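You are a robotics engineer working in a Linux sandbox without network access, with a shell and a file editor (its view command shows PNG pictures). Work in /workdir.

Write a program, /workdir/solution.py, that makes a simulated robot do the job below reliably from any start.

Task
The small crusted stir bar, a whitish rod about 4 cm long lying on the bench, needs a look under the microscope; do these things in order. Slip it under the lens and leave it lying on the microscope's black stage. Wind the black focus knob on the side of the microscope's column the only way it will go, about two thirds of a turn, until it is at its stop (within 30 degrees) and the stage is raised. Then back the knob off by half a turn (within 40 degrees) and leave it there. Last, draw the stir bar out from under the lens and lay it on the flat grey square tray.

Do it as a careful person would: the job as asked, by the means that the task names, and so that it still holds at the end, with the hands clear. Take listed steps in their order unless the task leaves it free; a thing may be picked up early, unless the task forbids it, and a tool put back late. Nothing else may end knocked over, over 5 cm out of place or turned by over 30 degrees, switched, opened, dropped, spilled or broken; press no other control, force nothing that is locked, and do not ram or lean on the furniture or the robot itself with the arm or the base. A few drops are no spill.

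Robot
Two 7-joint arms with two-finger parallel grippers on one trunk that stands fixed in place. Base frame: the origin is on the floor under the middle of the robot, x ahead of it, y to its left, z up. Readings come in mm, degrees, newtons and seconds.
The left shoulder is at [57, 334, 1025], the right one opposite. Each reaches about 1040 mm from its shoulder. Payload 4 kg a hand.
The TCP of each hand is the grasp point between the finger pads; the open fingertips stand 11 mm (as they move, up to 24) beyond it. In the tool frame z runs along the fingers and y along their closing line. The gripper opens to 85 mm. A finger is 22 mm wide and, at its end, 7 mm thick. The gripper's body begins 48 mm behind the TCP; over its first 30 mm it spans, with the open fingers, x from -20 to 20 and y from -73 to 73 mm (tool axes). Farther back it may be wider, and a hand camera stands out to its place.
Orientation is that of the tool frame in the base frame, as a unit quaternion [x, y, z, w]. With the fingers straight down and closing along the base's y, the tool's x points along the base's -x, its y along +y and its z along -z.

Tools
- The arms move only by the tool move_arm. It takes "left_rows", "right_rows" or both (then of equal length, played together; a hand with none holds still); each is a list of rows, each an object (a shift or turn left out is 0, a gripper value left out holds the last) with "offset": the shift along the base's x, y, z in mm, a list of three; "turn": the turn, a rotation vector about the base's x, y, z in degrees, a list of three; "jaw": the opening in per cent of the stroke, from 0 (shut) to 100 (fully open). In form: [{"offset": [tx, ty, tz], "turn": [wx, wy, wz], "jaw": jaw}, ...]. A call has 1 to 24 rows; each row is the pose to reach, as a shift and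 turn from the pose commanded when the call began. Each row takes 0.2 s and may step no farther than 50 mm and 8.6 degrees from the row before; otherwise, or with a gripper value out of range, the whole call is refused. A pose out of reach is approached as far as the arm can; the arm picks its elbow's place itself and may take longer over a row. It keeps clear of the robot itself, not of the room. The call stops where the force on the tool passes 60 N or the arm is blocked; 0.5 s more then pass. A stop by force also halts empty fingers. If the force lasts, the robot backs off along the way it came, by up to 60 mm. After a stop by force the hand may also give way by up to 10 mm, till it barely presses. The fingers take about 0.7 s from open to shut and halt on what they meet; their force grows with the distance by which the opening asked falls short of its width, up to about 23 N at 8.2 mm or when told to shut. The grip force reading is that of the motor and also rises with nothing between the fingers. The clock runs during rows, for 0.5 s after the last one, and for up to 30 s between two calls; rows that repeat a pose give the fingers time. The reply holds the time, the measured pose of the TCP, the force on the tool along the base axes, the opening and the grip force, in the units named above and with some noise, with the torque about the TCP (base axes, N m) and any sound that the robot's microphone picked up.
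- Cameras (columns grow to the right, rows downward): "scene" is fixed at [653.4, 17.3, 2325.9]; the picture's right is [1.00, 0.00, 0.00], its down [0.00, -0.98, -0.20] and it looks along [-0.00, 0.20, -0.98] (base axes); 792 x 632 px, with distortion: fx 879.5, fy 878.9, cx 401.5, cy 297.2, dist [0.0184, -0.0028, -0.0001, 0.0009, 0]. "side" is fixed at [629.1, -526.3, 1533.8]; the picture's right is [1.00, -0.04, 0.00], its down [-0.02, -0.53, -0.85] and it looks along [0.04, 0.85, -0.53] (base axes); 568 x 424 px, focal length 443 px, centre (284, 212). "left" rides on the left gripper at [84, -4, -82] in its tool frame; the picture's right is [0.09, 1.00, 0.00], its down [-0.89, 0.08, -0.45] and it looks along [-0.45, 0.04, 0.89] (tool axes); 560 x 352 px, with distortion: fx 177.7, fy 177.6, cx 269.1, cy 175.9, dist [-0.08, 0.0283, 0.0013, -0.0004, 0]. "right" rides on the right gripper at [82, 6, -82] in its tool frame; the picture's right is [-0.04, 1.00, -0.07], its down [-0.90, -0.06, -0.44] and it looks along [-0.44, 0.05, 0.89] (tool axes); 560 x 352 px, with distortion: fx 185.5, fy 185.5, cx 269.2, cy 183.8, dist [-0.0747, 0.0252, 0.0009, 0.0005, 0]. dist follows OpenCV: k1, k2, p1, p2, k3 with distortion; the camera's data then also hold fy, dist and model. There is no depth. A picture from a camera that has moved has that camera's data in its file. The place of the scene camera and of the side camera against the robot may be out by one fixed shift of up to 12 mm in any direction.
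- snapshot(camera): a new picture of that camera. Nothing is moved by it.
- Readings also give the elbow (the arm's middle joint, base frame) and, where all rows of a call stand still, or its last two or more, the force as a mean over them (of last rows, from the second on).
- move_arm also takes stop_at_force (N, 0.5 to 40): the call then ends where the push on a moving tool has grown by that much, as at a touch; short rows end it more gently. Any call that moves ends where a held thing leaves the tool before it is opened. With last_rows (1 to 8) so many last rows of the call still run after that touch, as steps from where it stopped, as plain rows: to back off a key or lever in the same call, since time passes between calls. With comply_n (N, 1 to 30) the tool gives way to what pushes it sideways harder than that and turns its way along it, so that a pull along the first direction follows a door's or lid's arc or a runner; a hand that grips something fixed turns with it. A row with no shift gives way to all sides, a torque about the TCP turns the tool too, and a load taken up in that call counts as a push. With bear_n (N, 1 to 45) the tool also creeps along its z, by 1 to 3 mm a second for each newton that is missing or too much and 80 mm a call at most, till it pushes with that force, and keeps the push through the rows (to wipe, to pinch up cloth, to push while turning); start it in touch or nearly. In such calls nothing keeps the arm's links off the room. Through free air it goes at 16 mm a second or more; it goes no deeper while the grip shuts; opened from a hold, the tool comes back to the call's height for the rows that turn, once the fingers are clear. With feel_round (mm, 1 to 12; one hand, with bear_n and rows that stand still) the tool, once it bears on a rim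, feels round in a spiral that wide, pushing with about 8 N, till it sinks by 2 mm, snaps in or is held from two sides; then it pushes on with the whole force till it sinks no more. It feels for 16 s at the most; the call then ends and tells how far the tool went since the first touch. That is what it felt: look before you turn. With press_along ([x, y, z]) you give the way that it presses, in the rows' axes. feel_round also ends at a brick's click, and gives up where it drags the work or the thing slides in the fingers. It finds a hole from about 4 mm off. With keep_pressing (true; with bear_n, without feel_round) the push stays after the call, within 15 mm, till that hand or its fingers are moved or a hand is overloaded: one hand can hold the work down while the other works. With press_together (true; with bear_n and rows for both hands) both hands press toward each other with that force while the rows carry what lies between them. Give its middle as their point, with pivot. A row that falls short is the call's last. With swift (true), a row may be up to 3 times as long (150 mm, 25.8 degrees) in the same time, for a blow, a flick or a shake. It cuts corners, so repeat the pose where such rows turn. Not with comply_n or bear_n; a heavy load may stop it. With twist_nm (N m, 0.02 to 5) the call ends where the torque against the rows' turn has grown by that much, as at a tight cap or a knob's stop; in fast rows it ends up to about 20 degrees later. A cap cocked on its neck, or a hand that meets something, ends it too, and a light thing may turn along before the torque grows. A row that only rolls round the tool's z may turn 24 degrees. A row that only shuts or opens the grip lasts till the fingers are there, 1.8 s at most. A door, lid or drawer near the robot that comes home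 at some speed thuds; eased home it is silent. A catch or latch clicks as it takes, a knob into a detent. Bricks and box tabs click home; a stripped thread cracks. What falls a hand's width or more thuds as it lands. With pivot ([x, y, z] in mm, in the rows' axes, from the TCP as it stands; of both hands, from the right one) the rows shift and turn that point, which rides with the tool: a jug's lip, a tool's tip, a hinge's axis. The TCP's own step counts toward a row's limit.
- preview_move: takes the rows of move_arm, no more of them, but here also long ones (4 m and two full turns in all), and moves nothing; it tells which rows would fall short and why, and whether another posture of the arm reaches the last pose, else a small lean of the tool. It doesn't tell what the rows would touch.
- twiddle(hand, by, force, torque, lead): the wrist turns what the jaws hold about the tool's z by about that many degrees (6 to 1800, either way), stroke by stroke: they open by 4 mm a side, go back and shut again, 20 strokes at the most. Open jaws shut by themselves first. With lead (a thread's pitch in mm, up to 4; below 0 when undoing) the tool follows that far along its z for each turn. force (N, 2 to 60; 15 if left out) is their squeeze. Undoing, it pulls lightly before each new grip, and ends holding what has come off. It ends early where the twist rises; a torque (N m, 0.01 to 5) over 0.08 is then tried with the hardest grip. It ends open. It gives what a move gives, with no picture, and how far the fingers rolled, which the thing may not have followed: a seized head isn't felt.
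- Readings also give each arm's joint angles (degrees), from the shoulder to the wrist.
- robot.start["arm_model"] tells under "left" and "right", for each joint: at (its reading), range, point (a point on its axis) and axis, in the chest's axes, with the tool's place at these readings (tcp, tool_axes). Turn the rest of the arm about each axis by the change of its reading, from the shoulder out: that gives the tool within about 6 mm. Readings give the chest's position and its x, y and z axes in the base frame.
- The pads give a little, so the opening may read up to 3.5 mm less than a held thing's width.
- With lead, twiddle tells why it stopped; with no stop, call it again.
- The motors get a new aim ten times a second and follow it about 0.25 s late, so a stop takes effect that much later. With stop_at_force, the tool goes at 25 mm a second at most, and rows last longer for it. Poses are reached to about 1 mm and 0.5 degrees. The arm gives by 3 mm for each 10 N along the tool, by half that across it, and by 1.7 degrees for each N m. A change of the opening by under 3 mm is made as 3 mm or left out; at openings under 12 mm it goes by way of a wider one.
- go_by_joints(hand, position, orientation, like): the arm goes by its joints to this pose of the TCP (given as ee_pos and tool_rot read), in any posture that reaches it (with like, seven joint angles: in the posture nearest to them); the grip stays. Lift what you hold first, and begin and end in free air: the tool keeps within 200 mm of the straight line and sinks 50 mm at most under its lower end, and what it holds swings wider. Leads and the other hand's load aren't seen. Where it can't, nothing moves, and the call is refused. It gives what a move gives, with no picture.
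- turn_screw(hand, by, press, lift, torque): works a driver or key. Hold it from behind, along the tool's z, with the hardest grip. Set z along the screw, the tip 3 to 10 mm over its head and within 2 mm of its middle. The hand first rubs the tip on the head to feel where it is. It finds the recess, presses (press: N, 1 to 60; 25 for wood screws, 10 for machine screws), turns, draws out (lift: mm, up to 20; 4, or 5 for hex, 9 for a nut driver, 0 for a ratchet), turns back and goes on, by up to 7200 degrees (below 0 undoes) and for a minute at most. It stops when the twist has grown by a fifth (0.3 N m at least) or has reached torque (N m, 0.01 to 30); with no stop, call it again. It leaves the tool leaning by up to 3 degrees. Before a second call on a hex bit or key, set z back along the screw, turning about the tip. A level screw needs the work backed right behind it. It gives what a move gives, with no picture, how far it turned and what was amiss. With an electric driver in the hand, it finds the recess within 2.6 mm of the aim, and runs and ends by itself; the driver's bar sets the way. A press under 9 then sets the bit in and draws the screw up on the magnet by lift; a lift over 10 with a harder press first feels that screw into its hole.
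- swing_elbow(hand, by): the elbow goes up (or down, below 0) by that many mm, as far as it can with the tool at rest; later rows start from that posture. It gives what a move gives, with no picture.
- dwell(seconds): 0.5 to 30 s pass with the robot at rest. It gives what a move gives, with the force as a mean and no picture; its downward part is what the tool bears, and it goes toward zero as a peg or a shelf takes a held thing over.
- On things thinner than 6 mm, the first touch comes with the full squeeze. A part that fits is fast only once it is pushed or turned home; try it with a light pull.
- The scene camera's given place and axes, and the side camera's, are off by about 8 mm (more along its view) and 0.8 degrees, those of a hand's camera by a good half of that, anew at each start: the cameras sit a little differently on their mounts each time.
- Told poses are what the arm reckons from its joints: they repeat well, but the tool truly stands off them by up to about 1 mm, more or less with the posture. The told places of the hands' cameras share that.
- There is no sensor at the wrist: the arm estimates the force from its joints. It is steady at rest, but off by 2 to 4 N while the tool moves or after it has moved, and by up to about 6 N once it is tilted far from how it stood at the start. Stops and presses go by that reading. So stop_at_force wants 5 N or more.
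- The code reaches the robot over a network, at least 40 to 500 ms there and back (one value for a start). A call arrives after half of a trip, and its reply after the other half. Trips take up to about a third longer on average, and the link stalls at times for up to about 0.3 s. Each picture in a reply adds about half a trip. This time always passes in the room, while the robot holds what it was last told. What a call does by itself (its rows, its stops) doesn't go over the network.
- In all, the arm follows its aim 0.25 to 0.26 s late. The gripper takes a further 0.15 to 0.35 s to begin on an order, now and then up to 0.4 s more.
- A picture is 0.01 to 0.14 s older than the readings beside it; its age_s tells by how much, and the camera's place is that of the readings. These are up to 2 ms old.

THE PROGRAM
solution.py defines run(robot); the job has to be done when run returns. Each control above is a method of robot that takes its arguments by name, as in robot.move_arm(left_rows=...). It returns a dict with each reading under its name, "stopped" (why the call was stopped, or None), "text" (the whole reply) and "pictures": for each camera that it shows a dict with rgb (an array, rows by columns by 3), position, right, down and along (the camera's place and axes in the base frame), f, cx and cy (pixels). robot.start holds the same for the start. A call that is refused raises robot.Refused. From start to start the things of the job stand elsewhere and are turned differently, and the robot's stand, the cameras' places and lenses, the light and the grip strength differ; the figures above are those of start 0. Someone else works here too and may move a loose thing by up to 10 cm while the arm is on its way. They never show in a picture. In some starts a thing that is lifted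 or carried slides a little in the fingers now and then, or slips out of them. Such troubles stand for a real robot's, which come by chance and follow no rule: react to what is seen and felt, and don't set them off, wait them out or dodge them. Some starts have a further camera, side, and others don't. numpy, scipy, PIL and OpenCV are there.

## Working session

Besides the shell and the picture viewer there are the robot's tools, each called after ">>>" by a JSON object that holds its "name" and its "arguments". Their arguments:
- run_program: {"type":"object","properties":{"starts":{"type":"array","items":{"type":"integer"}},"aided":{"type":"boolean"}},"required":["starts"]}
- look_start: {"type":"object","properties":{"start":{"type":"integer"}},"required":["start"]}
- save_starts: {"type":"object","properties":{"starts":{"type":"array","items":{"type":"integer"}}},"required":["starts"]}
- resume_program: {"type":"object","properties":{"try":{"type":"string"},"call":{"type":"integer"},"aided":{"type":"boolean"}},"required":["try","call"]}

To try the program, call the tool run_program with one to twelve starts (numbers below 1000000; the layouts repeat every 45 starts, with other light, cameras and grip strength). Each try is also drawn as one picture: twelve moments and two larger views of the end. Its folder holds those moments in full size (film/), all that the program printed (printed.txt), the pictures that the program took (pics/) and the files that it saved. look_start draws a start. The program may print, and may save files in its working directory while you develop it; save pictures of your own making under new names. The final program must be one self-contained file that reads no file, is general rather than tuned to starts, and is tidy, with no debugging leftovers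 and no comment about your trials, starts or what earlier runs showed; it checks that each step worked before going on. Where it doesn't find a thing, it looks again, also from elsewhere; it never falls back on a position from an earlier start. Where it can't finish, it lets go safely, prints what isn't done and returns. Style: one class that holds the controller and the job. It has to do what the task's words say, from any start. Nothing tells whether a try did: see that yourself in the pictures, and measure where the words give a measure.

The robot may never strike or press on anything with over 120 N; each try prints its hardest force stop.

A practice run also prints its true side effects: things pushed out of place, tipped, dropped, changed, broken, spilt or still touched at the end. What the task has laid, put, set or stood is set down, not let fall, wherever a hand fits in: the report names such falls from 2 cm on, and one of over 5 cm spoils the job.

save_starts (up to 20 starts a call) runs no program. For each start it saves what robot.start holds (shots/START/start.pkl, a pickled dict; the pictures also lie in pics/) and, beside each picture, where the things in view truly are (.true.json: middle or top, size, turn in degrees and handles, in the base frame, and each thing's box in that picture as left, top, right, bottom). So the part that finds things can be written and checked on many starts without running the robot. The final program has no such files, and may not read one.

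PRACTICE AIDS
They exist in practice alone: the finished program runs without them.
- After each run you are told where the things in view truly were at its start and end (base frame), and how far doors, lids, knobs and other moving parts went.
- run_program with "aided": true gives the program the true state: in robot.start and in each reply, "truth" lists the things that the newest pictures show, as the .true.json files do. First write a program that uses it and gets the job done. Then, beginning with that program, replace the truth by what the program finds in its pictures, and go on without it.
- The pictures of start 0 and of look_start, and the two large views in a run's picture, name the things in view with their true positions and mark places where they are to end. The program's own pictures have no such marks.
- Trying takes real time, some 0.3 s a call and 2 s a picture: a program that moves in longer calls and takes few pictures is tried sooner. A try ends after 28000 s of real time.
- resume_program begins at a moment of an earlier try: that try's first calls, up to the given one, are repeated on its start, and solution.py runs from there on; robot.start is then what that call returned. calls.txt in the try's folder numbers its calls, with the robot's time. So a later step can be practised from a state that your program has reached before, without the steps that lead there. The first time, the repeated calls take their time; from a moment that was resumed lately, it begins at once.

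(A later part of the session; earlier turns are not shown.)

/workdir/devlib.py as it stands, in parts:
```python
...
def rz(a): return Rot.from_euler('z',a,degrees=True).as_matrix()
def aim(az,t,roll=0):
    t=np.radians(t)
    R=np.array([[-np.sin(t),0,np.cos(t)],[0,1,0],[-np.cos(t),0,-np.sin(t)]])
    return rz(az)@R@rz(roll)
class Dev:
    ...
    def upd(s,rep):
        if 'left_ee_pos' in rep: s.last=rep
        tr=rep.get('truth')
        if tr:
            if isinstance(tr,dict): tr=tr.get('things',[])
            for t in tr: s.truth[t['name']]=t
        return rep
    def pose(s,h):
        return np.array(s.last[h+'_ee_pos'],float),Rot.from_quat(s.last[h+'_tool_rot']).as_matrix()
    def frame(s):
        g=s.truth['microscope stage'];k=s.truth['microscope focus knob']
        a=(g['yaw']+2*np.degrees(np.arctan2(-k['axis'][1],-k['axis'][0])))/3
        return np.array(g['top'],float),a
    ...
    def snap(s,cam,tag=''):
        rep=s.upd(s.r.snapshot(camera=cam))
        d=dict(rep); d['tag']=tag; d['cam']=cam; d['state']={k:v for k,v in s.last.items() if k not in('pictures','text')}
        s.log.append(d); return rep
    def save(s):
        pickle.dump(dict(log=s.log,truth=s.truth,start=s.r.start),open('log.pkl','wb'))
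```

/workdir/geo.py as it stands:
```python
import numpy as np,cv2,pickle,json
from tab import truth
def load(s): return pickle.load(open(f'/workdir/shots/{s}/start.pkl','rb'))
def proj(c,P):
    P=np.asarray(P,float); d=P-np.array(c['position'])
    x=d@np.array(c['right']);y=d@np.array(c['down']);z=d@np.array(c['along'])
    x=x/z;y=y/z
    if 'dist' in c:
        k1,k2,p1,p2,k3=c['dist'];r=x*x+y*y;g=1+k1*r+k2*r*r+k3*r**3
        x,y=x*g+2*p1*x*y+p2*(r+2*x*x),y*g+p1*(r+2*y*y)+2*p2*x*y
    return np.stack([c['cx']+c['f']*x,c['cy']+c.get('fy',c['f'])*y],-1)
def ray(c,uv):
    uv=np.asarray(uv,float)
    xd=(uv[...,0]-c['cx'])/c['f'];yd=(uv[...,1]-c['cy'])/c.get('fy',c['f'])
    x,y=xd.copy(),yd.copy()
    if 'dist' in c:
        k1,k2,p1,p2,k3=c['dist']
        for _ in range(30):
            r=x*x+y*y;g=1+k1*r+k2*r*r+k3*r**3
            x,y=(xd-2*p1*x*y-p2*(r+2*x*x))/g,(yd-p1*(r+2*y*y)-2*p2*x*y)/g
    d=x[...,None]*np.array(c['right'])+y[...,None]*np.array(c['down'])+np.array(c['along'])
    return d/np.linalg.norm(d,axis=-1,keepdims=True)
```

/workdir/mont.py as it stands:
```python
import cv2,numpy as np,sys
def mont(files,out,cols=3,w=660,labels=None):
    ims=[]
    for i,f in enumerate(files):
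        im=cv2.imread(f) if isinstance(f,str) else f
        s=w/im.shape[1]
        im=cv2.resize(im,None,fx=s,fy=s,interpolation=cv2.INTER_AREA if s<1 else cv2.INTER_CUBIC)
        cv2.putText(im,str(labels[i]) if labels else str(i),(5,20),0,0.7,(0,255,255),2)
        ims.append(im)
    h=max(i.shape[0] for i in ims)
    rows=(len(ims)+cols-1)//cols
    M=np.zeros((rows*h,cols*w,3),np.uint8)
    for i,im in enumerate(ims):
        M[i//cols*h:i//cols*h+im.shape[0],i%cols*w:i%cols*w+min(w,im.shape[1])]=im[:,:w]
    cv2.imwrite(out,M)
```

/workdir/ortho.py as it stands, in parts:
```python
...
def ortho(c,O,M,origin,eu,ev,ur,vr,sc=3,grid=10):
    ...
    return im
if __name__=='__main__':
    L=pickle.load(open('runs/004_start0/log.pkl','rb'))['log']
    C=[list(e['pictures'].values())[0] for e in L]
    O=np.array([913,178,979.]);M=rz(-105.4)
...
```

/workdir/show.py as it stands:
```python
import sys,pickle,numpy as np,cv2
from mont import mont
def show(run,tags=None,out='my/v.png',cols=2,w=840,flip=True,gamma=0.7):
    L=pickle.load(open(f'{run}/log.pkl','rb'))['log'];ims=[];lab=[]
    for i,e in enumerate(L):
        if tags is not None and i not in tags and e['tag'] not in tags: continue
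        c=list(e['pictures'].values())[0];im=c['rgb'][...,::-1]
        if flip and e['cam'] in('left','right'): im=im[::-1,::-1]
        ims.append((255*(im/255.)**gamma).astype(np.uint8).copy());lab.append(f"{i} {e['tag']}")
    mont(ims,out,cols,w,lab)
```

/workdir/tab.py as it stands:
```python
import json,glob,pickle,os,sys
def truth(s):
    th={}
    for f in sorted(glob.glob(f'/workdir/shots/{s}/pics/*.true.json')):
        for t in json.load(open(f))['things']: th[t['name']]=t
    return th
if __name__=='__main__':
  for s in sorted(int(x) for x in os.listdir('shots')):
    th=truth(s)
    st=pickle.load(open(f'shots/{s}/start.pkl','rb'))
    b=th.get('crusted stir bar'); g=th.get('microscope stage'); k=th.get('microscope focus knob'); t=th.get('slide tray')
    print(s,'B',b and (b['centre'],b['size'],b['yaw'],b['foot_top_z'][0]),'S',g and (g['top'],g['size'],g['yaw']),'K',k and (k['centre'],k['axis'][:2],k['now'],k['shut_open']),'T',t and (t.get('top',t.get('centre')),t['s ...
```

View /workdir/my/v.png

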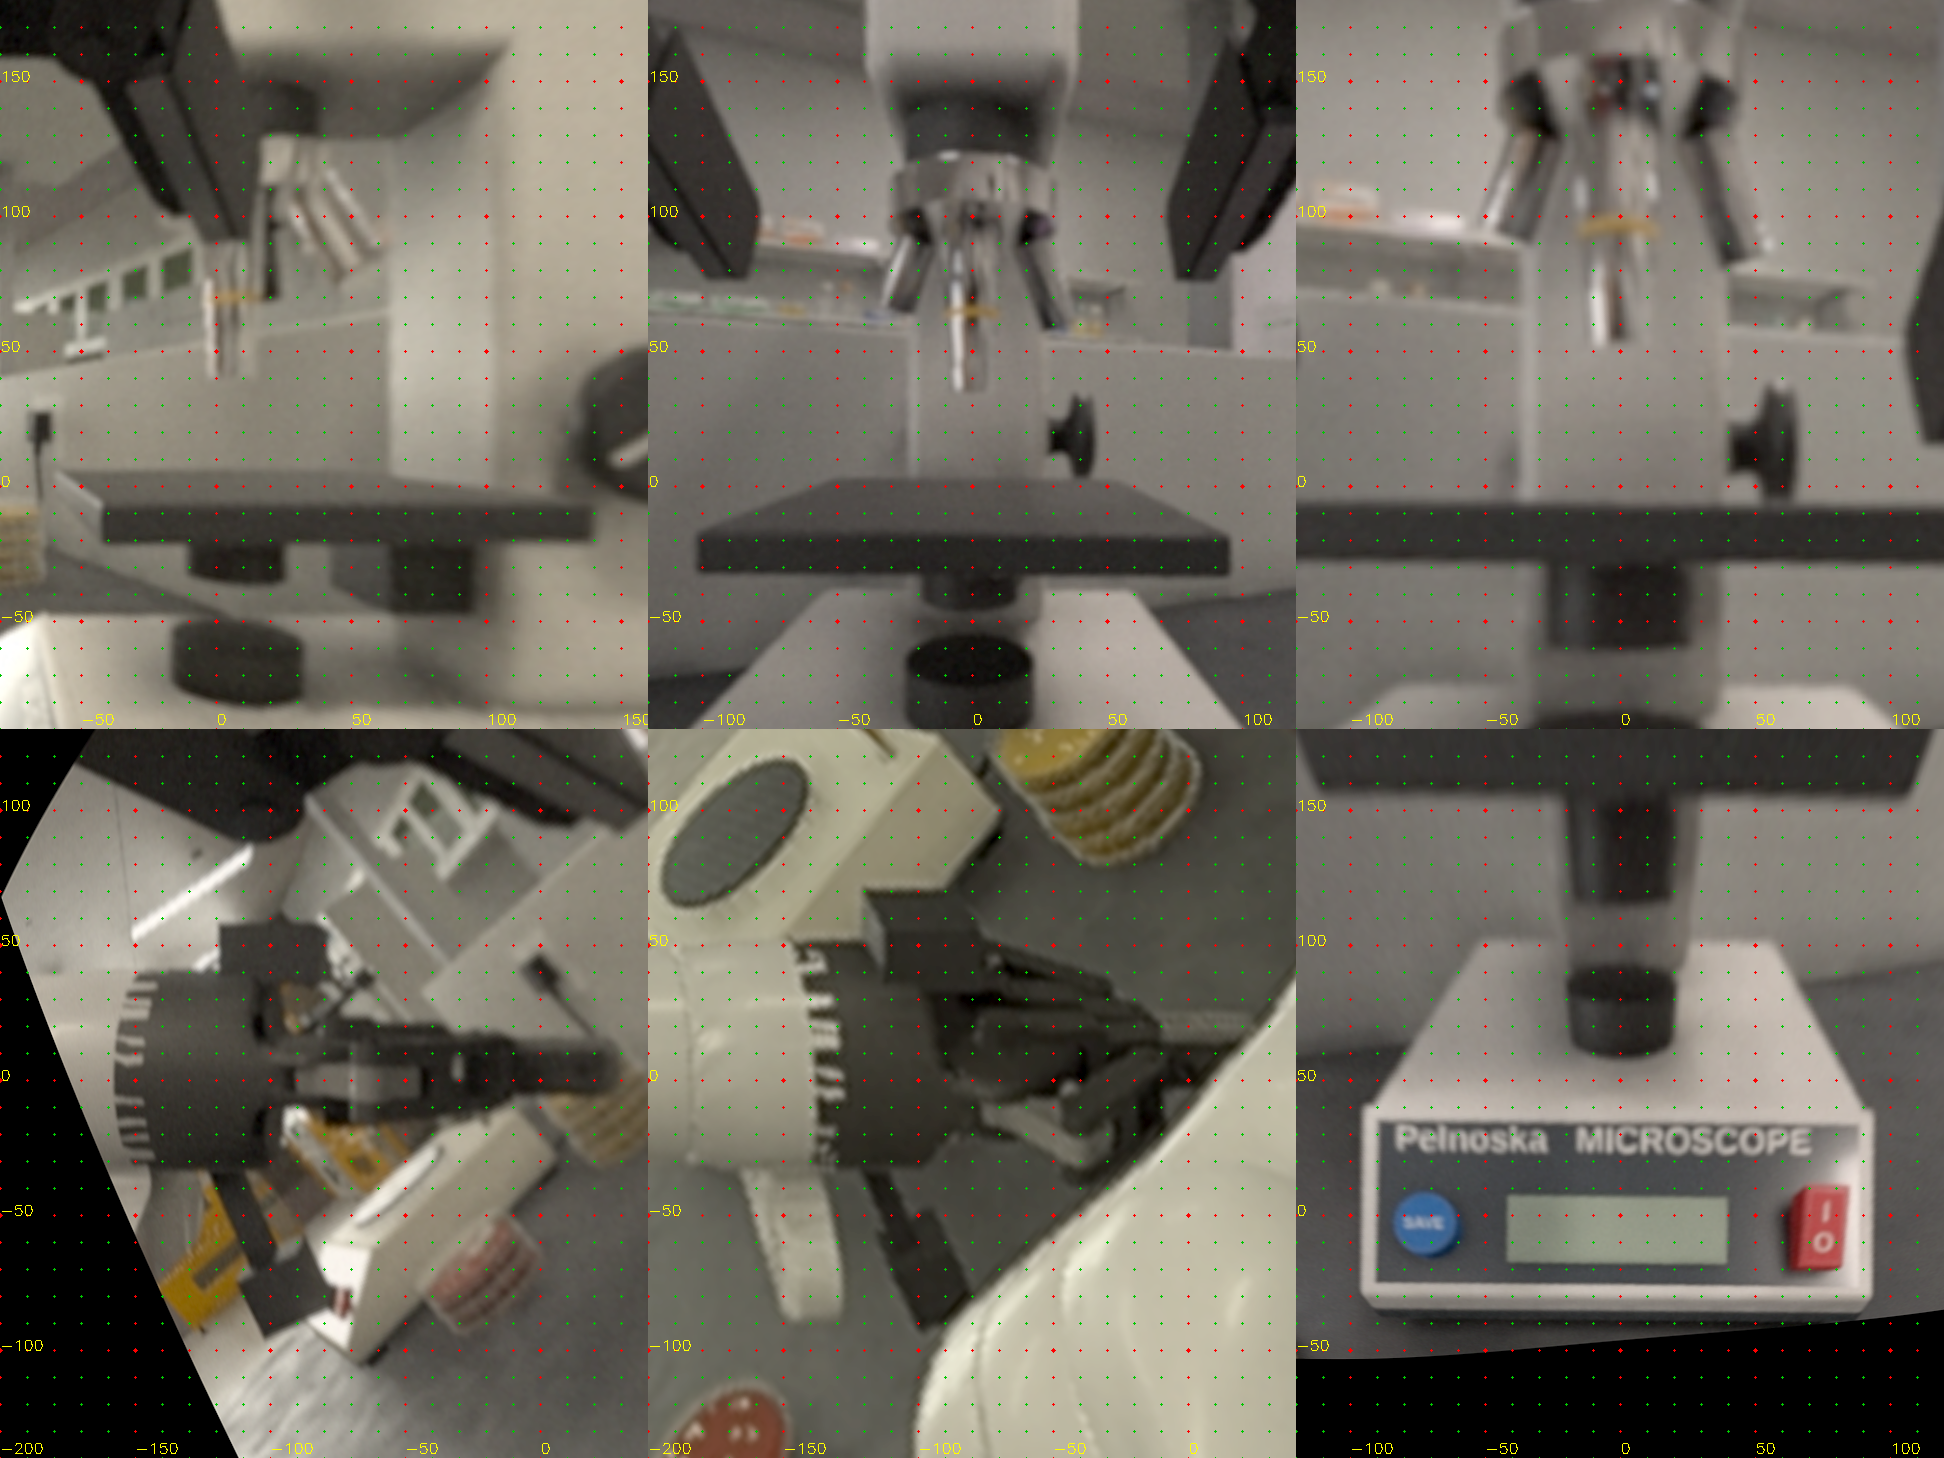

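```bash
cd /workdir
cat > fit0.py <<'E'
from geo import *
from devlib import rz,Rot
from scipy.spatial import ConvexHull
from scipy.ndimage import map_coordinates,gaussian_filter1d
from scipy.optimize import least_squares
import itertools,sys
def box(x,y,z): return np.array(list(itertools.product(x,y,z)),float)
def cyl(ax,ends,c,r,n=24):
    a=np.arange(n)*2*np.pi/n;ring=np.c_[c[0]+r*np.cos(a),c[1]+r*np.sin(a)]
    return np.vstack([np.insert(ring,ax,e,1) for e in ends])
P0=dict(sl=28.5,pz=-96.5,px=89,p0=-26,p1=34,d0=-18,d1=7,dl=-41,dr=41,sx=68,sf=-55,sb=70,sz=-9,ly=0,lr=22,lt=-58,lb=-76,kr=21,k0=50,k1=60)
def parts(p):
    s,c=np.sin(np.radians(p['sl'])),np.cos(np.radians(p['sl']))
    pl=lambda xs,ss:np.array([[x,-104+u*c-h*s,p['pz']+u*s+h*c] for x in xs for u in ss for h in (0,-.02)])
    return [(pl((-p['px'],p['px']),(p['p0'],p['p1'])),1),(pl((p['dl'],p['dr']),(p['d0'],p['d1'])),-1),
      (box((-p['sx'],p['sx']),(p['sf'],p['sb']),(p['sz'],0)),1),
      (cyl(2,(p['lb'],p['lt']),(0,p['ly']),p['lr']),1),(cyl(0,(p['k0'],p['k1']),(103.1,20),p['kr']),1),
      (box((-36,36),(72,135),(-76,200)),0),(box((-32,32),(-35,100),(140,200)),0),(box((-115,115),(15,50),(195,330)),0),
      (cyl(2,(36,140),(0,0),11,8),0),(box((-45,45),(-22,45),(62,140)),0),(cyl(0,(36,50),(103,20),12,8),0)]
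def samples(cam,prt,O,M,step=3):
    eye=(np.array(cam['position'])-O)@M; A=np.array([cam['right'],cam['down'],cam['along']])@M
    out=[];eq=[ConvexHull(v,qhull_options='QJ').equations if False else ConvexHull(v).equations for v,_ in prt]
    for k,(v,sg) in enumerate(prt):
        if not sg: continue
        q=(v-eye)@A.T
        if q[:,2].min()<10: continue
        n=q[:,:2]/q[:,2:];h=ConvexHull(n).vertices
        for i,j in zip(h,np.roll(h,-1)):
            L=np.linalg.norm(n[i]-n[j])*cam['f']
            if len(v)==8:
                if L<7: continue
                ts=np.linspace(3/L,1-3/L,int(min(L/step,30)))
            else: ts=(np.arange(max(1,int(L/step)))+.5)/max(1,int(L/step))
            for t in ts: out.append((k,i,j,t,sg))
    S=np.array(out);off=np.cumsum([0]+[len(v) for v,_ in prt]);V=np.vstack([v for v,_ in prt])
    K=S[:,0].astype(int);I=(S[:,1]+off[K]).astype(int);J=(S[:,2]+off[K]).astype(int);T=S[:,3:4]
    X=V[I]*(1-T)+V[J]*T; ok=np.ones(len(X),bool)
    for k,e in enumerate(eq):
        if k<2: continue
        a=e[:,:3]@eye+e[:,3]-2.5;b=(X-eye)@e[:,:3].T
        with np.errstate(all='ignore'): t=-a/b
        lo=np.where(b<0,t,-np.inf).max(1);hi=np.where(b>0,t,np.inf).min(1)
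        ok&=~((lo<hi)&((lo<1)|(prt[k][1]>0))&(K!=k))
    uv=proj(cam,X@M.T+O);d=V[J]-V[I];d/=np.linalg.norm(d,axis=1,keepdims=True)
    tg=proj(cam,(X+.1*d)@M.T+O)-uv;tg/=np.linalg.norm(tg,axis=1,keepdims=True);N=np.c_[tg[:,1],-tg[:,0]]*S[:,4:5]
    H,W=cam['rgb'].shape[:2];ok&=(uv[:,0]>5)&(uv[:,0]<W-6)&(uv[:,1]>5)&(uv[:,1]<H-6)
    return I[ok],J[ok],T[ok],uv[ok],N[ok],K[ok]
def edges(g,uv,N,R):
    s=np.arange(-R-2,R+2.01,.25);P=uv[:,None]+s[None,:,None]*N[:,None]
    pr=map_coordinates(g,[P[...,1]-PIX,P[...,0]-PIX],order=1,mode='nearest')
    d=gaussian_filter1d(pr,2.5,axis=1,order=1)*4
    k=d[:,8:-8].argmax(1)+8;r=np.arange(len(k));a,b,c=d[r,k-1],d[r,k],d[r,k+1]
    ok=(b>=a)&(b>=c)&(b>7)
    o=s[k]+.25*.5*(a-c)/np.minimum(a-2*b+c,-1e-6)
    return uv+o[:,None]*N,ok
PIX=0.5
def adj(c,e):
    A=np.array([c['right'],c['down'],c['along']]).T;d=dict(c)
    d['position']=np.array(c['position'])+A@e[:3];B=A@Rot.from_rotvec(e[3:],degrees=True).as_matrix()
    d['right'],d['down'],d['along']=B.T;return d
def fit(views,poses,p,free,sched):
    # views: (cam, group, poseidx)
    ng=max(v[1] for v in views)+1;E=np.zeros((ng,6));D=np.zeros((len(poses),4));p=dict(p)
    G=[cv2.cvtColor(v[0]['rgb'],cv2.COLOR_RGB2GRAY).astype(float) for v in views]
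    for R,fr in sched:
        fr=free if fr else []
        obs=[]
        for (c,g,k),im in zip(views,G):
            O=poses[k][0]+D[k,:3];M=rz(poses[k][1]+D[k,3])
            I,J,T,uv,N,K=samples(adj(c,E[g]),parts(p),O,M);e,ok=edges(im,uv,N,R)
            obs.append((I[ok],J[ok],T[ok],e[ok],N[ok],K[ok]))
        def un(x): return x[:ng*6].reshape(-1,6),x[ng*6:ng*6+D.size].reshape(-1,4),{**p,**dict(zip(fr,x[ng*6+D.size:]))}
        def res(x,sp=False):
            E,D,q=un(x);V=np.vstack([v for v,_ in parts(q)]);r=[]
            for (c,g,k),(I,J,T,e,N,K) in zip(views,obs):
                X=(V[I]*(1-T)+V[J]*T)@rz(poses[k][1]+D[k,3]).T+poses[k][0]+D[k,:3]
                r.append(((proj(adj(c,E[g]),X)-e)*N).sum(1))
            if sp: return r
            r=np.concatenate(r);s=max(.25,R/6);r=np.sign(r)*s*np.sqrt(np.log1p((r/s)**2))
            return np.r_[r,(E/[4,4,4,.5,.5,.5]).ravel()*.5,(D/[.3,.3,.3,.2]).ravel()*.5,[(q[f]-P0[f])/10*.5 for f in fr]]
        x=least_squares(res,np.r_[E.ravel(),D.ravel(),[p[f] for f in fr]],max_nfev=15).x;E,D,p=un(x)
        r=res(x,True);print(R,[(len(a),round(float(np.median(abs(a))),2)) for a in r][:14])
    return E,D,p,obs
if __name__=='__main__':
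    L=pickle.load(open('runs/004_start0/log.pkl','rb'))['log']
    views=[(list(e['pictures'].values())[0],int(e['cam']=='right'),0) for e in L if e['cam'] in('left','right')]
    poses=[(np.array([913,178,979.]),-105.4)]
    E,D,p,obs=fit(views,poses,P0,list(P0),[(7,0),(6,1),(4,1),(3,1),(2,1),(2,1)])
    np.set_printoptions(precision=2);print(E,D,{k:round(float(v),1) for k,v in p.items()})
    ims=[]
    for (c,g,k),o in zip(views,obs):
        I,J,T,uv,N,K=samples(adj(c,E[g]),parts(p),poses[k][0]+D[k,:3],rz(poses[k][1]+D[k,3]))
        im=cv2.resize(c['rgb'][...,::-1],None,fx=3,fy=3,interpolation=cv2.INTER_CUBIC)
        for u in uv: cv2.circle(im,tuple((u*3).astype(int).tolist()),1,(0,0,255),-1)
        for u in o[3]: cv2.circle(im,tuple((u*3).astype(int).tolist()),1,(0,255,0),-1)
        m=((uv.min(0)+uv.max(0))/2*3).astype(int);im=cv2.copyMakeBorder(im,400,400,400,400,0)
        ims.append(im[m[1]+70:m[1]+730,m[0]+50:m[0]+750][::-1,::-1].copy())
    from mont import mont
    mont([ims[i] for i in(3,4,7,9,10,11)],'my/v.png',3,560)
E
time python3 fit0.py
```

```text
7 [(156, 0.83), (185, 0.94), (141, 1.35), (220, 0.53), (195, 0.89), (289, 0.74), (134, 1.42), (274, 0.87), (168, 1.48), (156, 0.81), (170, 1.62), (152, 0.81)]
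6 [(159, 0.21), (184, 0.21), (127, 0.19), (217, 0.15), (196, 0.24), (286, 0.3), (132, 0.31), (271, 0.18), (181, 0.23), (178, 0.27), (185, 0.45), (155, 0.37)]
4 [(162, 0.21), (191, 0.2), (145, 0.16), (227, 0.14), (204, 0.26), (289, 0.3), (167, 0.22), (275, 0.18), (177, 0.25), (181, 0.27), (172, 0.3), (155, 0.25)]
3 [(165, 0.21), (187, 0.19), (144, 0.17), (228, 0.14), (197, 0.24), (284, 0.29), (168, 0.19), (273, 0.19), (172, 0.23), (175, 0.24), (167, 0.29), (155, 0.23)]
2 [(165, 0.2), (179, 0.17), (144, 0.16), (227, 0.14), (196, 0.21), (283, 0.29), (166, 0.18), (275, 0.19), (168, 0.2), (172, 0.23), (162, 0.28), (151, 0.2)]
2 [(165, 0.21), (179, 0.17), (144, 0.16), (227, 0.13), (198, 0.21), (283, 0.29), (166, 0.18), (275, 0.19), (167, 0.21), (172, 0.23), (161, 0.28), (151, 0.21)]
[[-2.63  1.98  4.34 -0.46  0.43 -0.36]
 [ 4.13 -2.27 -3.49  0.29  0.08  0.19]] [[ 0.14  0.08 -0.22  0.08]] {'sl': 28.4, 'pz': -94.9, 'px': 88.4, 'p0': -20.3, 'p1': 39.8, 'd0': -12.7, 'd1': 12.0, 'dl': -40.2, 'dr': 40.4, 'sx': 69.1, 'sf': -57.8, 'sb': 72.1, 'sz': -11.1, 'ly': -0.1, 'lr': 23.3, 'lt': -57.5, 'lb': -74.5, 'kr': 22.6, 'k0': 51.7, 'k1': 59.5}
real	0m4.164s
user	0m7.548s
sys	0m0.092s
```

View /workdir/my/v.png

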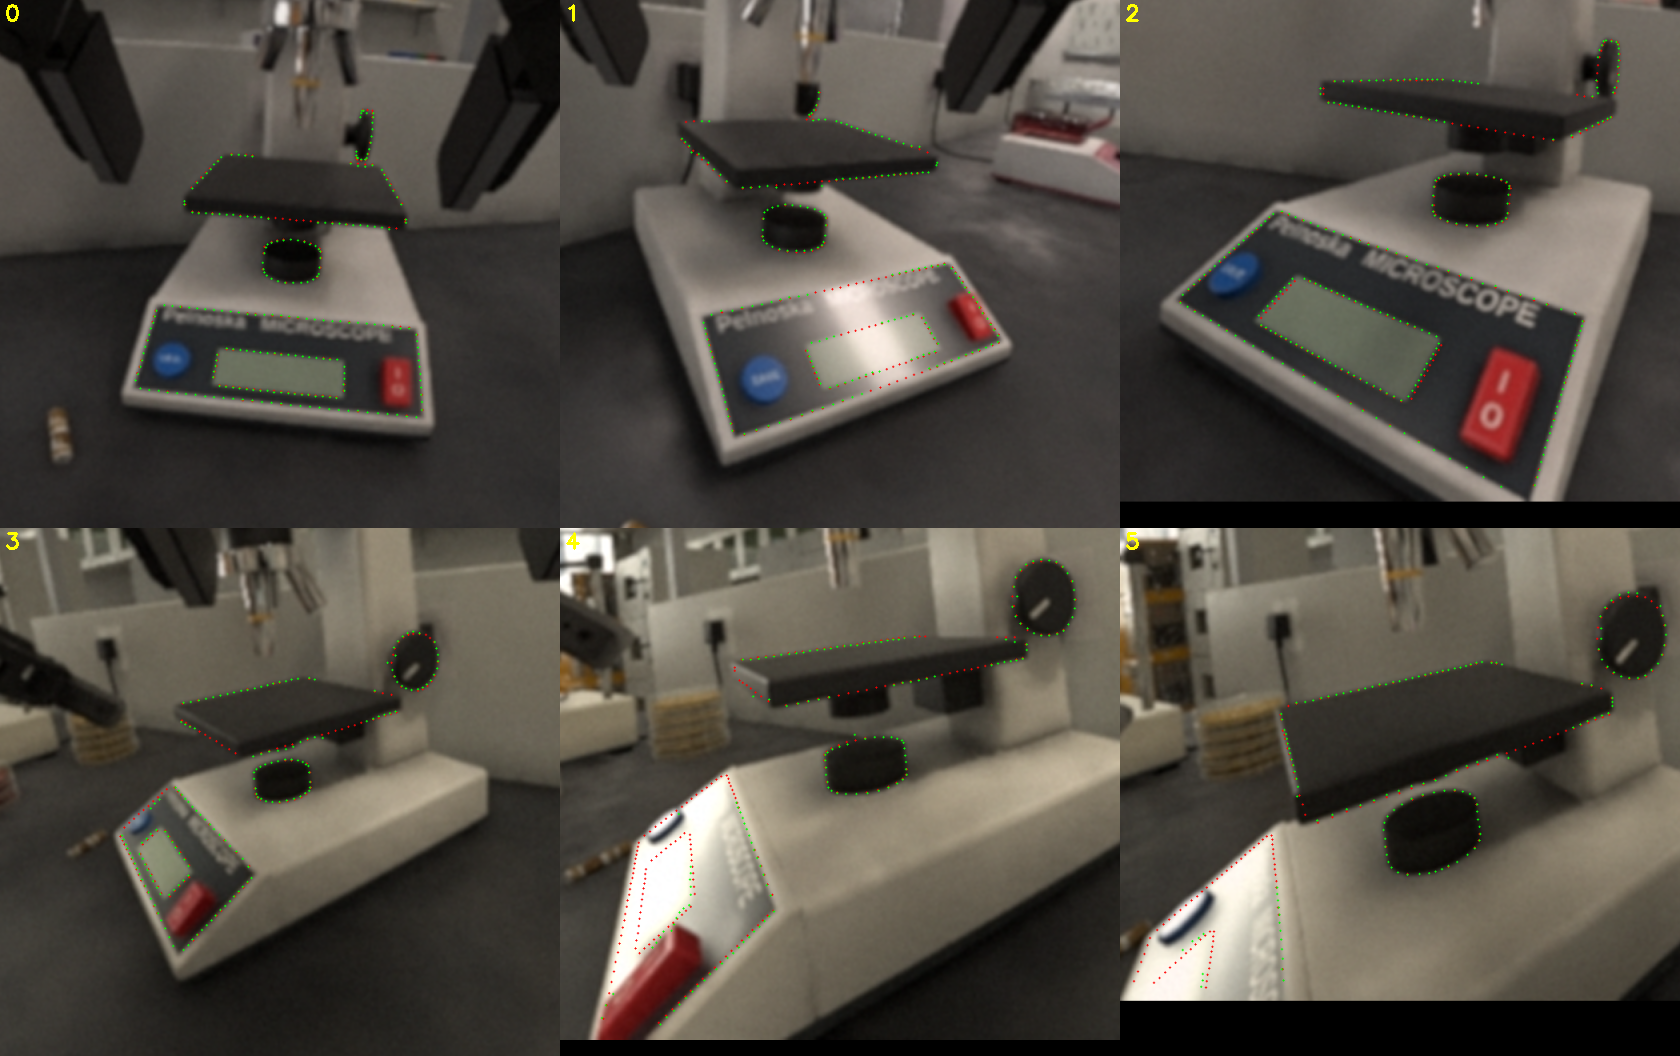

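```bash
cd /workdir
cat >> devlib.py <<'E'
def tip(w): return 11+np.sqrt(57.5**2-(w/2-5.7)**2)-44
SH={'left':np.array([60,330,1025.]),'right':np.array([60,-330,1025.])}
def radial(h,p): d=np.array(p)-SH[h]; return np.degrees(np.arctan2(d[1],d[0]))
class Dev2(Dev):
    def go(s,h,p,R=None,**kw):
        s.cmd[h]=s.pose(h); return super().go(h,p,R,**kw)
    def jaw(s,h,w):
        return s.upd(s.r.move_arm(**{h+'_rows':[dict(jaw=w/.85)]}))
    def joints(s,h,p,R,like):
        r=s.upd(s.r.go_by_joints(hand=h,position=list(map(float,p)),orientation=Rot.from_matrix(R).as_quat().tolist(),like=list(map(float,like)))); s.show(h,'joints'); return r
E
cat > e2.py <<'E'
def run(robot):
    d=Dev2(robot); O,a=d.frame(); M=rz(a); az=a+90
    W=lambda *p:O+M@np.array(p,float); Z=np.array([0,0,1.])
    try:
        h='left'; bt=d.truth['crusted stir bar']; b=np.array(bt['centre']); b[2]=O[2]-130
        ra=radial(h,b); y=(bt['yaw']-ra+90)%180-90+ra
        p=d.pose(h)[0]; r0=radial(h,p)
        p=SH[h]+rz(ra)@[480,0,110]
        d.joints(h,p,aim(ra,50,180),[-ra,10,0,100,0,30,0])
        R=aim(y,28,180); corner=np.array([-11,0,24.3]); u=rz(y)[:,0]
        g=b-5*u-R@corner
        d.go(h,g+Z*60,R); d.snap(h,'over'); d.go(h,g+Z*6,R,jaw=30); d.show(h,'pre'); d.snap(h,'pre')
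        r=d.go(h,g-Z*4,R,step=.8,stop_at_force=6); print(r['text']); print('touch',d.pose(h)[0]-g)
        d.go(h,d.pose(h)[0]+Z*1.0,R); d.show(h,'up'); print('up',d.pose(h)[0]-g)
        d.jaw(h,0); d.show(h,'grip'); d.snap(h,'grip'); d.snap('side','grip')
        d.go(h,g+Z*60,R); d.show(h,'lift'); d.snap(h,'lift')
        ya=radial(h,O); R=aim(ya,28,180); u=rz(ya)[:,0]; g=O-5*u-R@corner
        d.go(h,d.pose(h)[0]+[-100,0,100]); d.go(h,g-u*120+Z*8,R); d.show(h,'front'); d.snap(h,'front')
        d.go(h,g+Z*4,R,step=15); d.show(h,'in'); d.snap(h,'in'); d.snap('side','in')
        r=d.go(h,g-Z*4,R,step=.8,stop_at_force=6); print('touch',d.pose(h)[0]-g)
        d.go(h,d.pose(h)[0]+Z*.7,R); d.show(h,'up')
        d.jaw(h,26); d.show(h,'open'); d.snap(h,'open')
        d.go(h,g-u*35+Z*5,R,step=10); d.snap(h,'back'); print(d.truth['crusted stir bar'])
        d.go(h,g-u*200+Z*40,R); d.snap(h,'back2'); print(d.truth['crusted stir bar'])
        h='right'; K=W(58,103.1,20); th=40
        def kp(psi,back=0):
            R=M@Rot.from_euler('x',-psi,degrees=True).as_matrix()@aim(180-th,0,-90)
            return K-R@np.array([-6,0,tip(46)-6+back]),R
        p,R=kp(0,120); print('x axis',M.T@R[:,0]); ra=radial(h,p)
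        d.joints(h,SH[h]+rz(ra)@[560,0,110],aim(ra,30,-90),[ra,10,0,100,0,10,-90])
        d.go(h,p,R); d.show(h,'k0'); d.snap(h,'k120')
        d.go(h,*kp(0,40),jaw=58/.85); d.show(h,'k1'); d.snap(h,'k40')
        d.go(h,*kp(0),step=8); d.show(h,'k2'); d.snap(h,'k0'); d.snap('side','k0')
        for i in range(3):
            d.go(h,*kp(-16),ang=5); d.show(h,'low')
            d.jaw(h,0); d.show(h,'shut')
            d.go(h,*kp(0),ang=4); d.show(h,'mid')
            d.go(h,*kp(16),ang=4); d.show(h,'high'); d.snap(h,'high'); print(d.truth['microscope focus knob']['now'])
            d.jaw(h,55)
        d.go(h,*kp(0),ang=5);d.go(h,*kp(0,60),step=10); d.snap(h,'out')
    finally: d.save()
E
cat devlib.py e2.py > solution.py
```

```text
(no output)
```

>>> {"name": "run_program", "arguments": {"starts": [4], "aided": true}}

```text
start 4: the program ran to its end; ended at 85 s after 55 calls; force stops 0; side effects: none; picture: runs/005_start4/film.png
truly, at the start (base frame, mm): crusted stir bar middle [743.0, 384.0, 850.0], turned 178.0 degrees; microscope stage top [947.0, 123.0, 976.0], turned -109.0 degrees; microscope focus knob middle [1027.0, 40.0, 996.0], turned to -0.0 degrees (shut 0.0, open 240.0); slide tray top [645.0, 126.0, 850.0], turned 19.0 degrees; purple lens cloth middle [635.0, -116.0, 849.0], its own corners [[588.0, -190.0, 852.0], [703.0, -162.0, 849.0], [681.0, -46.0, 851.0], [566.0, -74.0, 849.0]], 100% lying open; electroporation cuvette middle [625.0, -289.0, 871.0], turned -31.0 degrees
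truly, at the end (base frame, mm): crusted stir bar middle [948.0, 124.0, 981.0], turned 167.0 degrees; microscope stage top [947.0, 123.0, 977.0], turned -109.0 degrees; microscope focus knob middle [1027.0, 40.0, 996.0], turned to 42.4 degrees (shut 0.0, open 240.0); slide tray top [645.0, 126.0, 850.0], turned 19.0 degrees; microscope middle [956.0, 120.0, 1076.0], turned -109.0 degrees; microscope stage carriage middle [960.0, 119.0, 966.0], slid to 0.7 (shut 0.0, open 4.0); microscope plug middle [1141.0, 86.0, 996.0], turned -87.0 degrees; microscope power switch middle [823.0, 90.0, 883.0], turned to -10.0 degrees (shut -10.0, open 10.0); microscope cord middle [1112.0, 82.0, 878.0]; microscope capture key middle [870.0, 222.0, 882.0], slid to -0.0 (shut 0.0, open 2.0); slide tray middle [645.0, 126.0, 849.0], turned 19.0 degrees; purple lens cloth middle [635.0, -116.0, 849.0], its own corners [[588.0, -190.0, 852.0], [703.0, -162.0, 849.0], [681.0, -46.0, 851.0], [566.0, -74.0, 849.0]], 100% lying open; agar plate middle [913.0, 470.0, 916.0], turned 136.0 degrees; agar plate middle [915.0, 471.0, 900.0], turned 99.0 degrees; agar plate middle [915.0, 469.0, 885.0], turned 62.0 degrees; agar plate middle [914.0, 472.0, 869.0], turned 25.0 degrees
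truly, parts that move: microscope focus knob turns from 0 (shut) to 240 (open) degrees: -0 at the start, -0 to 84.6 on the way, 42.4 at the end; colony counter power switch turns from -10 (shut) to 10 (open) degrees: -10 at the start, -10 to -10 on the way, -10 at the end; microscope capture key slides from 0 (shut) to 2 (open) mm: -0 at the start, -0 to -0 on the way, -0 at the end; microscope power switch turns from -10 (shut) to 10 (open) degrees: -10 at the start, -10 to -10 on the way, -10 at the end; microscope stage carriage slides from 0 (shut) to 4 (open) mm: -0 at the start, -0 to 1.4 on the way, 0.7 at the end
 -3.6, 3.1] T [-0.05, -0.19, 0.21] w 47.7 38.9 q [7.7, 90.2, -99.2, 20.3, 81.4, 13.7, -84.8]
33.7
low t 65.7 [1014.9, 22.6, 992.6] F [1.1, -3.1, -1.3] T [-0.21, -0.09, 0.32] w 54.7 0.0 q [9.4, 95.9, -74.6, 16.1, 95.6, -20.9, -96.2]
shut t 67.4 [1014.5, 21.7, 995.7] F [-2.3, -5.8, 1.4] T [0.08, -0.36, 0.61] w 47.7 38.6 q [9.3, 95.8, -74.2, 15.9, 95.9, -21.3, -97.1]
mid t 69.0 [1014.2, 21.9, 997.0] F [-1.6, -2.7, 1.9] T [0.04, -0.28, 0.32] w 47.7 39.1 q [5.8, 92.1, -83.4, 25.2, 83.8, -4.8, -88.8]
high t 70.7 [1014.6, 21.6, 998.6] F [-5.4, -3.1, 2.9] T [0.16, -0.19, 0.36] w 47.7 38.5 q [7.9, 89.8, -97.6, 19.6, 76.9, 13.9, -82.1]
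67.8
OFF [ 1.1 -1.1 -2.8] 0.5574335574445132 .625]
right_contact_force: [-0.3, -3.8, 1.9]
right_ft_torque: [-0.12, 0.1, 0.28]
right_gripper_width: 55.7
right_grip_force: 1.7
right_joint angles: [9.8, 96.3, -74.0, 14.9, 95.4, -21.8, -96.7]
right_elbow: [475.0, -269.0, 985.1]
right joints allow a turn about the tool's z of: [80.0, -270.0]
chest position: [0.1, -0.2, 1024.9]
chest axes: [[1.0, 0.0, 0.0001], [0.0, 1.0, 0.0], [-0.0001, 0.0, 1.0]]
low t 74.5 [1016.0, 19.9, 991.7] F [-0.3, -3.8, 1.9] T [-0.12, 0.1, 0.28] w 55.7 1.7 q [9.8, 96.3, -74.0, 14.9, 95.4, -21.8, -96.7]
shut t 76.2 [1015.7, 19.0, 996.2] F [-2.6, -5.1, 3.2] T [0.01, -0.34, 0.3] w 46.7 38.5 q [9.4, 96.0, -74.5, 15.7, 94.7, -21.7, -95.9]
mid t 77.8 [1015.8, 18.7, 997.1] F [-1.1, -5.9, 4.4] T [0.15, -0.44, 0.43] w 46.7 38.4 q [5.8, 91.9, -81.8, 24.6, 89.5, -5.5, -95.9]
high t 79.5 [1015.9, 18.5, 998.0] F [-5.8, -7.1, 4.0] T [0.17, -0.51, 0.0] w 46.4 37.9 q [8.2, 90.9, -105.5, 19.3, 84.8, 15.5, -82.1]
84.6
OFF [-0.3  3.2 -2.9] 0.3085749068462255 ht_contact_force: [0.9, -5.3, 3.5]
right_ft_torque: [-0.07, -0.15, 0.39]
right_gripper_width: 55.7
right_grip_force: 3.0
right_joint angles: [7.0, 96.5, -106.9, 24.8, 104.9, 1.4, -86.8]
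right_elbow: [477.0, -293.2, 983.3]
right joints allow a turn about the tool's z of: [120.0, -340.0]
chest position: [0.0, -0.3, 1024.9]
chest axes: [[1.0, 0.0, 0.0002], [0.0, 1.0, 0.0001], [-0.0002, -0.0001, 1.0]]
OFF [-0.9  1.8 -5.4] 1.0281188745089982 0.609]
right_contact_force: [1.1, -2.9, -1.2]
right_ft_torque: [-0.14, -0.01, 0.23]
right_gripper_width: 55.0
right_grip_force: 0.1
right_joint angles: [1.4, 110.0, -137.5, 52.6, 152.2, 21.7, -103.6]
right_elbow: [457.1, -337.0, 885.0]
right joints allow a turn about the tool's z of: [100.0, -330.0]
chest position: [0.2, -0.2, 1024.9]
chest axes: [[1.0, 0.0, 0.0], [0.0, 1.0, 0.0], [0.0, 0.0, 1.0]]
```

```bash
cd /workdir && grep -v -E "^(right_|left_|chest)" runs/005_start4/printed.txt | cut -c1-220 | head -42; python3 -c "
from show import *
show('runs/005_start4',[0,2,3,5,6,7,8,9,10,11,12,13,14,15,18],cols=4,w=490,flip=False)"
```

```text
joints t 7.3 [538.5, 367.5, 1134.8] F [-2.0, 1.9, -1.2] T [-0.48, -0.23, 0.06] w 85.1 0.1 q [-9.2, -3.3, -4.0, 106.7, -1.2, 36.6, 1.3]
pre t 11.0 [720.9, 384.3, 872.7] F [-2.3, 0.1, 1.2] T [-0.34, 0.13, 0.12] w 25.3 0.1 q [-30.2, 50.8, -29.9, 116.5, -0.8, -43.0, 26.0]
STOP stopped in row 13 (left hand): the force on the tool changed by as much as was asked; the commanded pose now lies on the row's line, as far along as the tool got
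 t 14.6 [722.1, 384.7, 867.5] F [-1.8, -1.1, 2.2] T [-0.33, 0.2, 0.2] w 25.3 0.1 q [-30.0, 51.7, -29.6, 116.3, -0.4, -43.6, 26.0]
t: 14.6
left joints allow a turn about the tool's z of: [310.0, -320.0]
stopped in row 13 (left hand): the force on the tool changed by as much as was asked; the commanded pose now lies on the row's line, as far along as the tool got
touch [ 0.4 -0.   0.4]
up t 15.6 [722.0, 385.3, 868.3] F [-1.9, -0.4, 0.1] T [-0.31, -0.05, 0.17] w 25.3 0.2 q [-30.2, 51.5, -29.6, 116.3, 0.0, -43.3, 26.1]
up [0.3 0.6 1.2]
grip t 16.8 [721.9, 385.0, 868.1] F [-1.9, -0.2, 0.2] T [-0.35, -0.03, 0.16] w 8.3 39.1 q [-30.2, 51.5, -29.6, 116.3, 0.0, -43.3, 26.1]
lift t 18.1 [721.7, 385.5, 927.5] F [-0.4, -1.0, -0.9] T [-0.35, -0.02, 0.2] w 8.3 38.0 q [-31.0, 42.7, -30.6, 115.7, -2.5, -34.8, 24.5]
front t 22.6 [810.2, 155.6, 1004.7] F [-1.8, -1.2, -1.5] T [-0.28, -0.2, 0.4] w 8.3 39.6 q [2.6, 39.5, -16.5, 92.3, -28.2, -14.8, 35.0]
in t 25.0 [926.3, 127.1, 1001.4] F [-3.0, -0.8, -0.3] T [-0.17, -0.18, 0.3] w 8.3 38.9 q [14.9, 52.2, 3.8, 63.4, -35.9, 2.9, 33.4]
OFF [0.3 1.  5. ] 0.4725013174984627 0.001]
left joints allow a turn about the tool's z of: [250.0, -250.0]
touch [0.3 1.  1. ]
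up t 28.9 [926.8, 128.8, 998.1] F [-1.6, -1.1, 4.7] T [-0.1, 0.11, 0.29] w 8.3 39.2 q [13.4, 52.5, 1.3, 63.6, -35.1, 2.1, 34.5]
open t 31.3 [926.7, 128.2, 999.1] F [-1.5, 0.2, 0.0] T [-0.18, 0.03, 0.15] w 25.9 0.1 q [14.1, 52.4, 2.8, 63.1, -35.5, 3.5, 33.7]
OFF [-0.8 -1.  -5. ] 0.22955393429848506 0, 0.0, 0.0]
left joints allow a turn about the tool's z of: [350.0, -350.0]
{'name': 'crusted stir bar', 'centre': [948.0, 124.0, 980.0], 'size': [38.0, 8.0, 8.0], 'yaw': 167.0, 'tilt': 0, 'foot_top_z': [976.0, 984.0]}
{'name': 'crusted stir bar', 'centre': [948.0, 124.0, 980.0], 'size': [38.0, 8.0, 8.0], 'yaw': 167.0, 'tilt': 0, 'foot_top_z': [976.0, 984.0]}
x axis [ 0.6  0.8 -0. ]
joints t 46.9 [589.8, -149.7, 1135.6] F [-1.2, -1.2, -2.6] T [0.05, -0.36, 0.13] w 85.1 0.0 q [15.4, 2.6, -3.1, 116.8, -21.3, 1.0, -68.1]
k0 t 50.2 [912.4, -40.9, 995.6] F [0.7, -1.8, -1.5] T [-0.15, -0.17, 0.29] w 85.1 0.0 q [-4.8, 70.0, -38.1, 70.2, 28.1, -37.1, -76.1]
k1 t 51.9 [979.9, 0.8, 995.6] F [0.9, -2.2, -0.2] T [-0.25, 0.01, 0.32] w 58.2 0.1 q [2.1, 78.8, -42.2, 45.2, 39.8, -22.3, -85.2]
k2 t 53.9 [1014.5, 21.0, 996.3] F [1.0, -2.0, -0.3] T [-0.15, 0.04, 0.28] w 58.2 0.1 q [7.7, 85.7, -48.5, 25.4, 68.3, -12.9, -107.9]
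low t 55.8 [1014.7, 21.2, 994.7] F [0.9, 0.2, -0.8] T [-0.16, 0.02, -0.03] w 58.2 0.0 q [10.6, 92.5, -44.7, 16.5, 67.3, -26.0, -98.1]
shut t 57.5 [1014.8, 20.8, 995.6] F [-0.7, -2.0, 1.5] T [-0.26, 0.1, 0.14] w 47.7 38.8 q [10.6, 92.5, -44.7, 16.4, 67.3, -26.2, -98.1]
mid t 59.1 [1014.8, 20.8, 997.0] F [1.0, -5.4, 1.8] T [0.06, -0.2, 0.66] w 47.7 38.3 q [7.8, 85.7, -47.7, 25.3, 67.0, -13.4, -107.5]
high t 61.7 [1015.0, 20.8, 998.2] F [0.3, -3.6, 3.1] T [-0.05, -0.19, 0.21] w 47.7 38.9 q [7.7, 90.2, -99.2, 20.3, 81.4, 13.7, -84.8]
33.7
low t 65.7 [1014.9, 22.6, 992.6] F [1.1, -3.1, -1.3] T [-0.21, -0.09, 0.32] w 54.7 0.0 q [9.4, 95.9, -74.6, 16.1, 95.6, -20.9, -96.2]
shut t 67.4 [1014.5, 21.7, 995.7] F [-2.3, -5.8, 1.4] T [0.08, -0.36, 0.61] w 47.7 38.6 q [9.3, 95.8, -74.2, 15.9, 95.9, -21.3, -97.1]
mid t 69.0 [1014.2, 21.9, 997.0] F [-1.6, -2.7, 1.9] T [0.04, -0.28, 0.32] w 47.7 39.1 q [5.8, 92.1, -83.4, 25.2, 83.8, -4.8, -88.8]
high t 70.7 [1014.6, 21.6, 998.6] F [-5.4, -3.1, 2.9] T [0.16, -0.19, 0.36] w 47.7 38.5 q [7.9, 89.8, -97.6, 19.6, 76.9, 13.9, -82.1]
67.8
OFF [ 1.1 -1.1 -2.8] 0.5574335574445132 .625]
right joints allow a turn about the tool's z of: [80.0, -270.0]
low t 74.5 [1016.0, 19.9, 991.7] F [-0.3, -3.8, 1.9] T [-0.12, 0.1, 0.28] w 55.7 1.7 q [9.8, 96.3, -74.0, 14.9, 95.4, -21.8, -96.7]
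shut t 76.2 [1015.7, 19.0, 996.2] F [-2.6, -5.1, 3.2] T [0.01, -0.34, 0.3] w 46.7 38.5 q [9.4, 96.0, -74.5, 15.7, 94.7, -21.7, -95.9]
```

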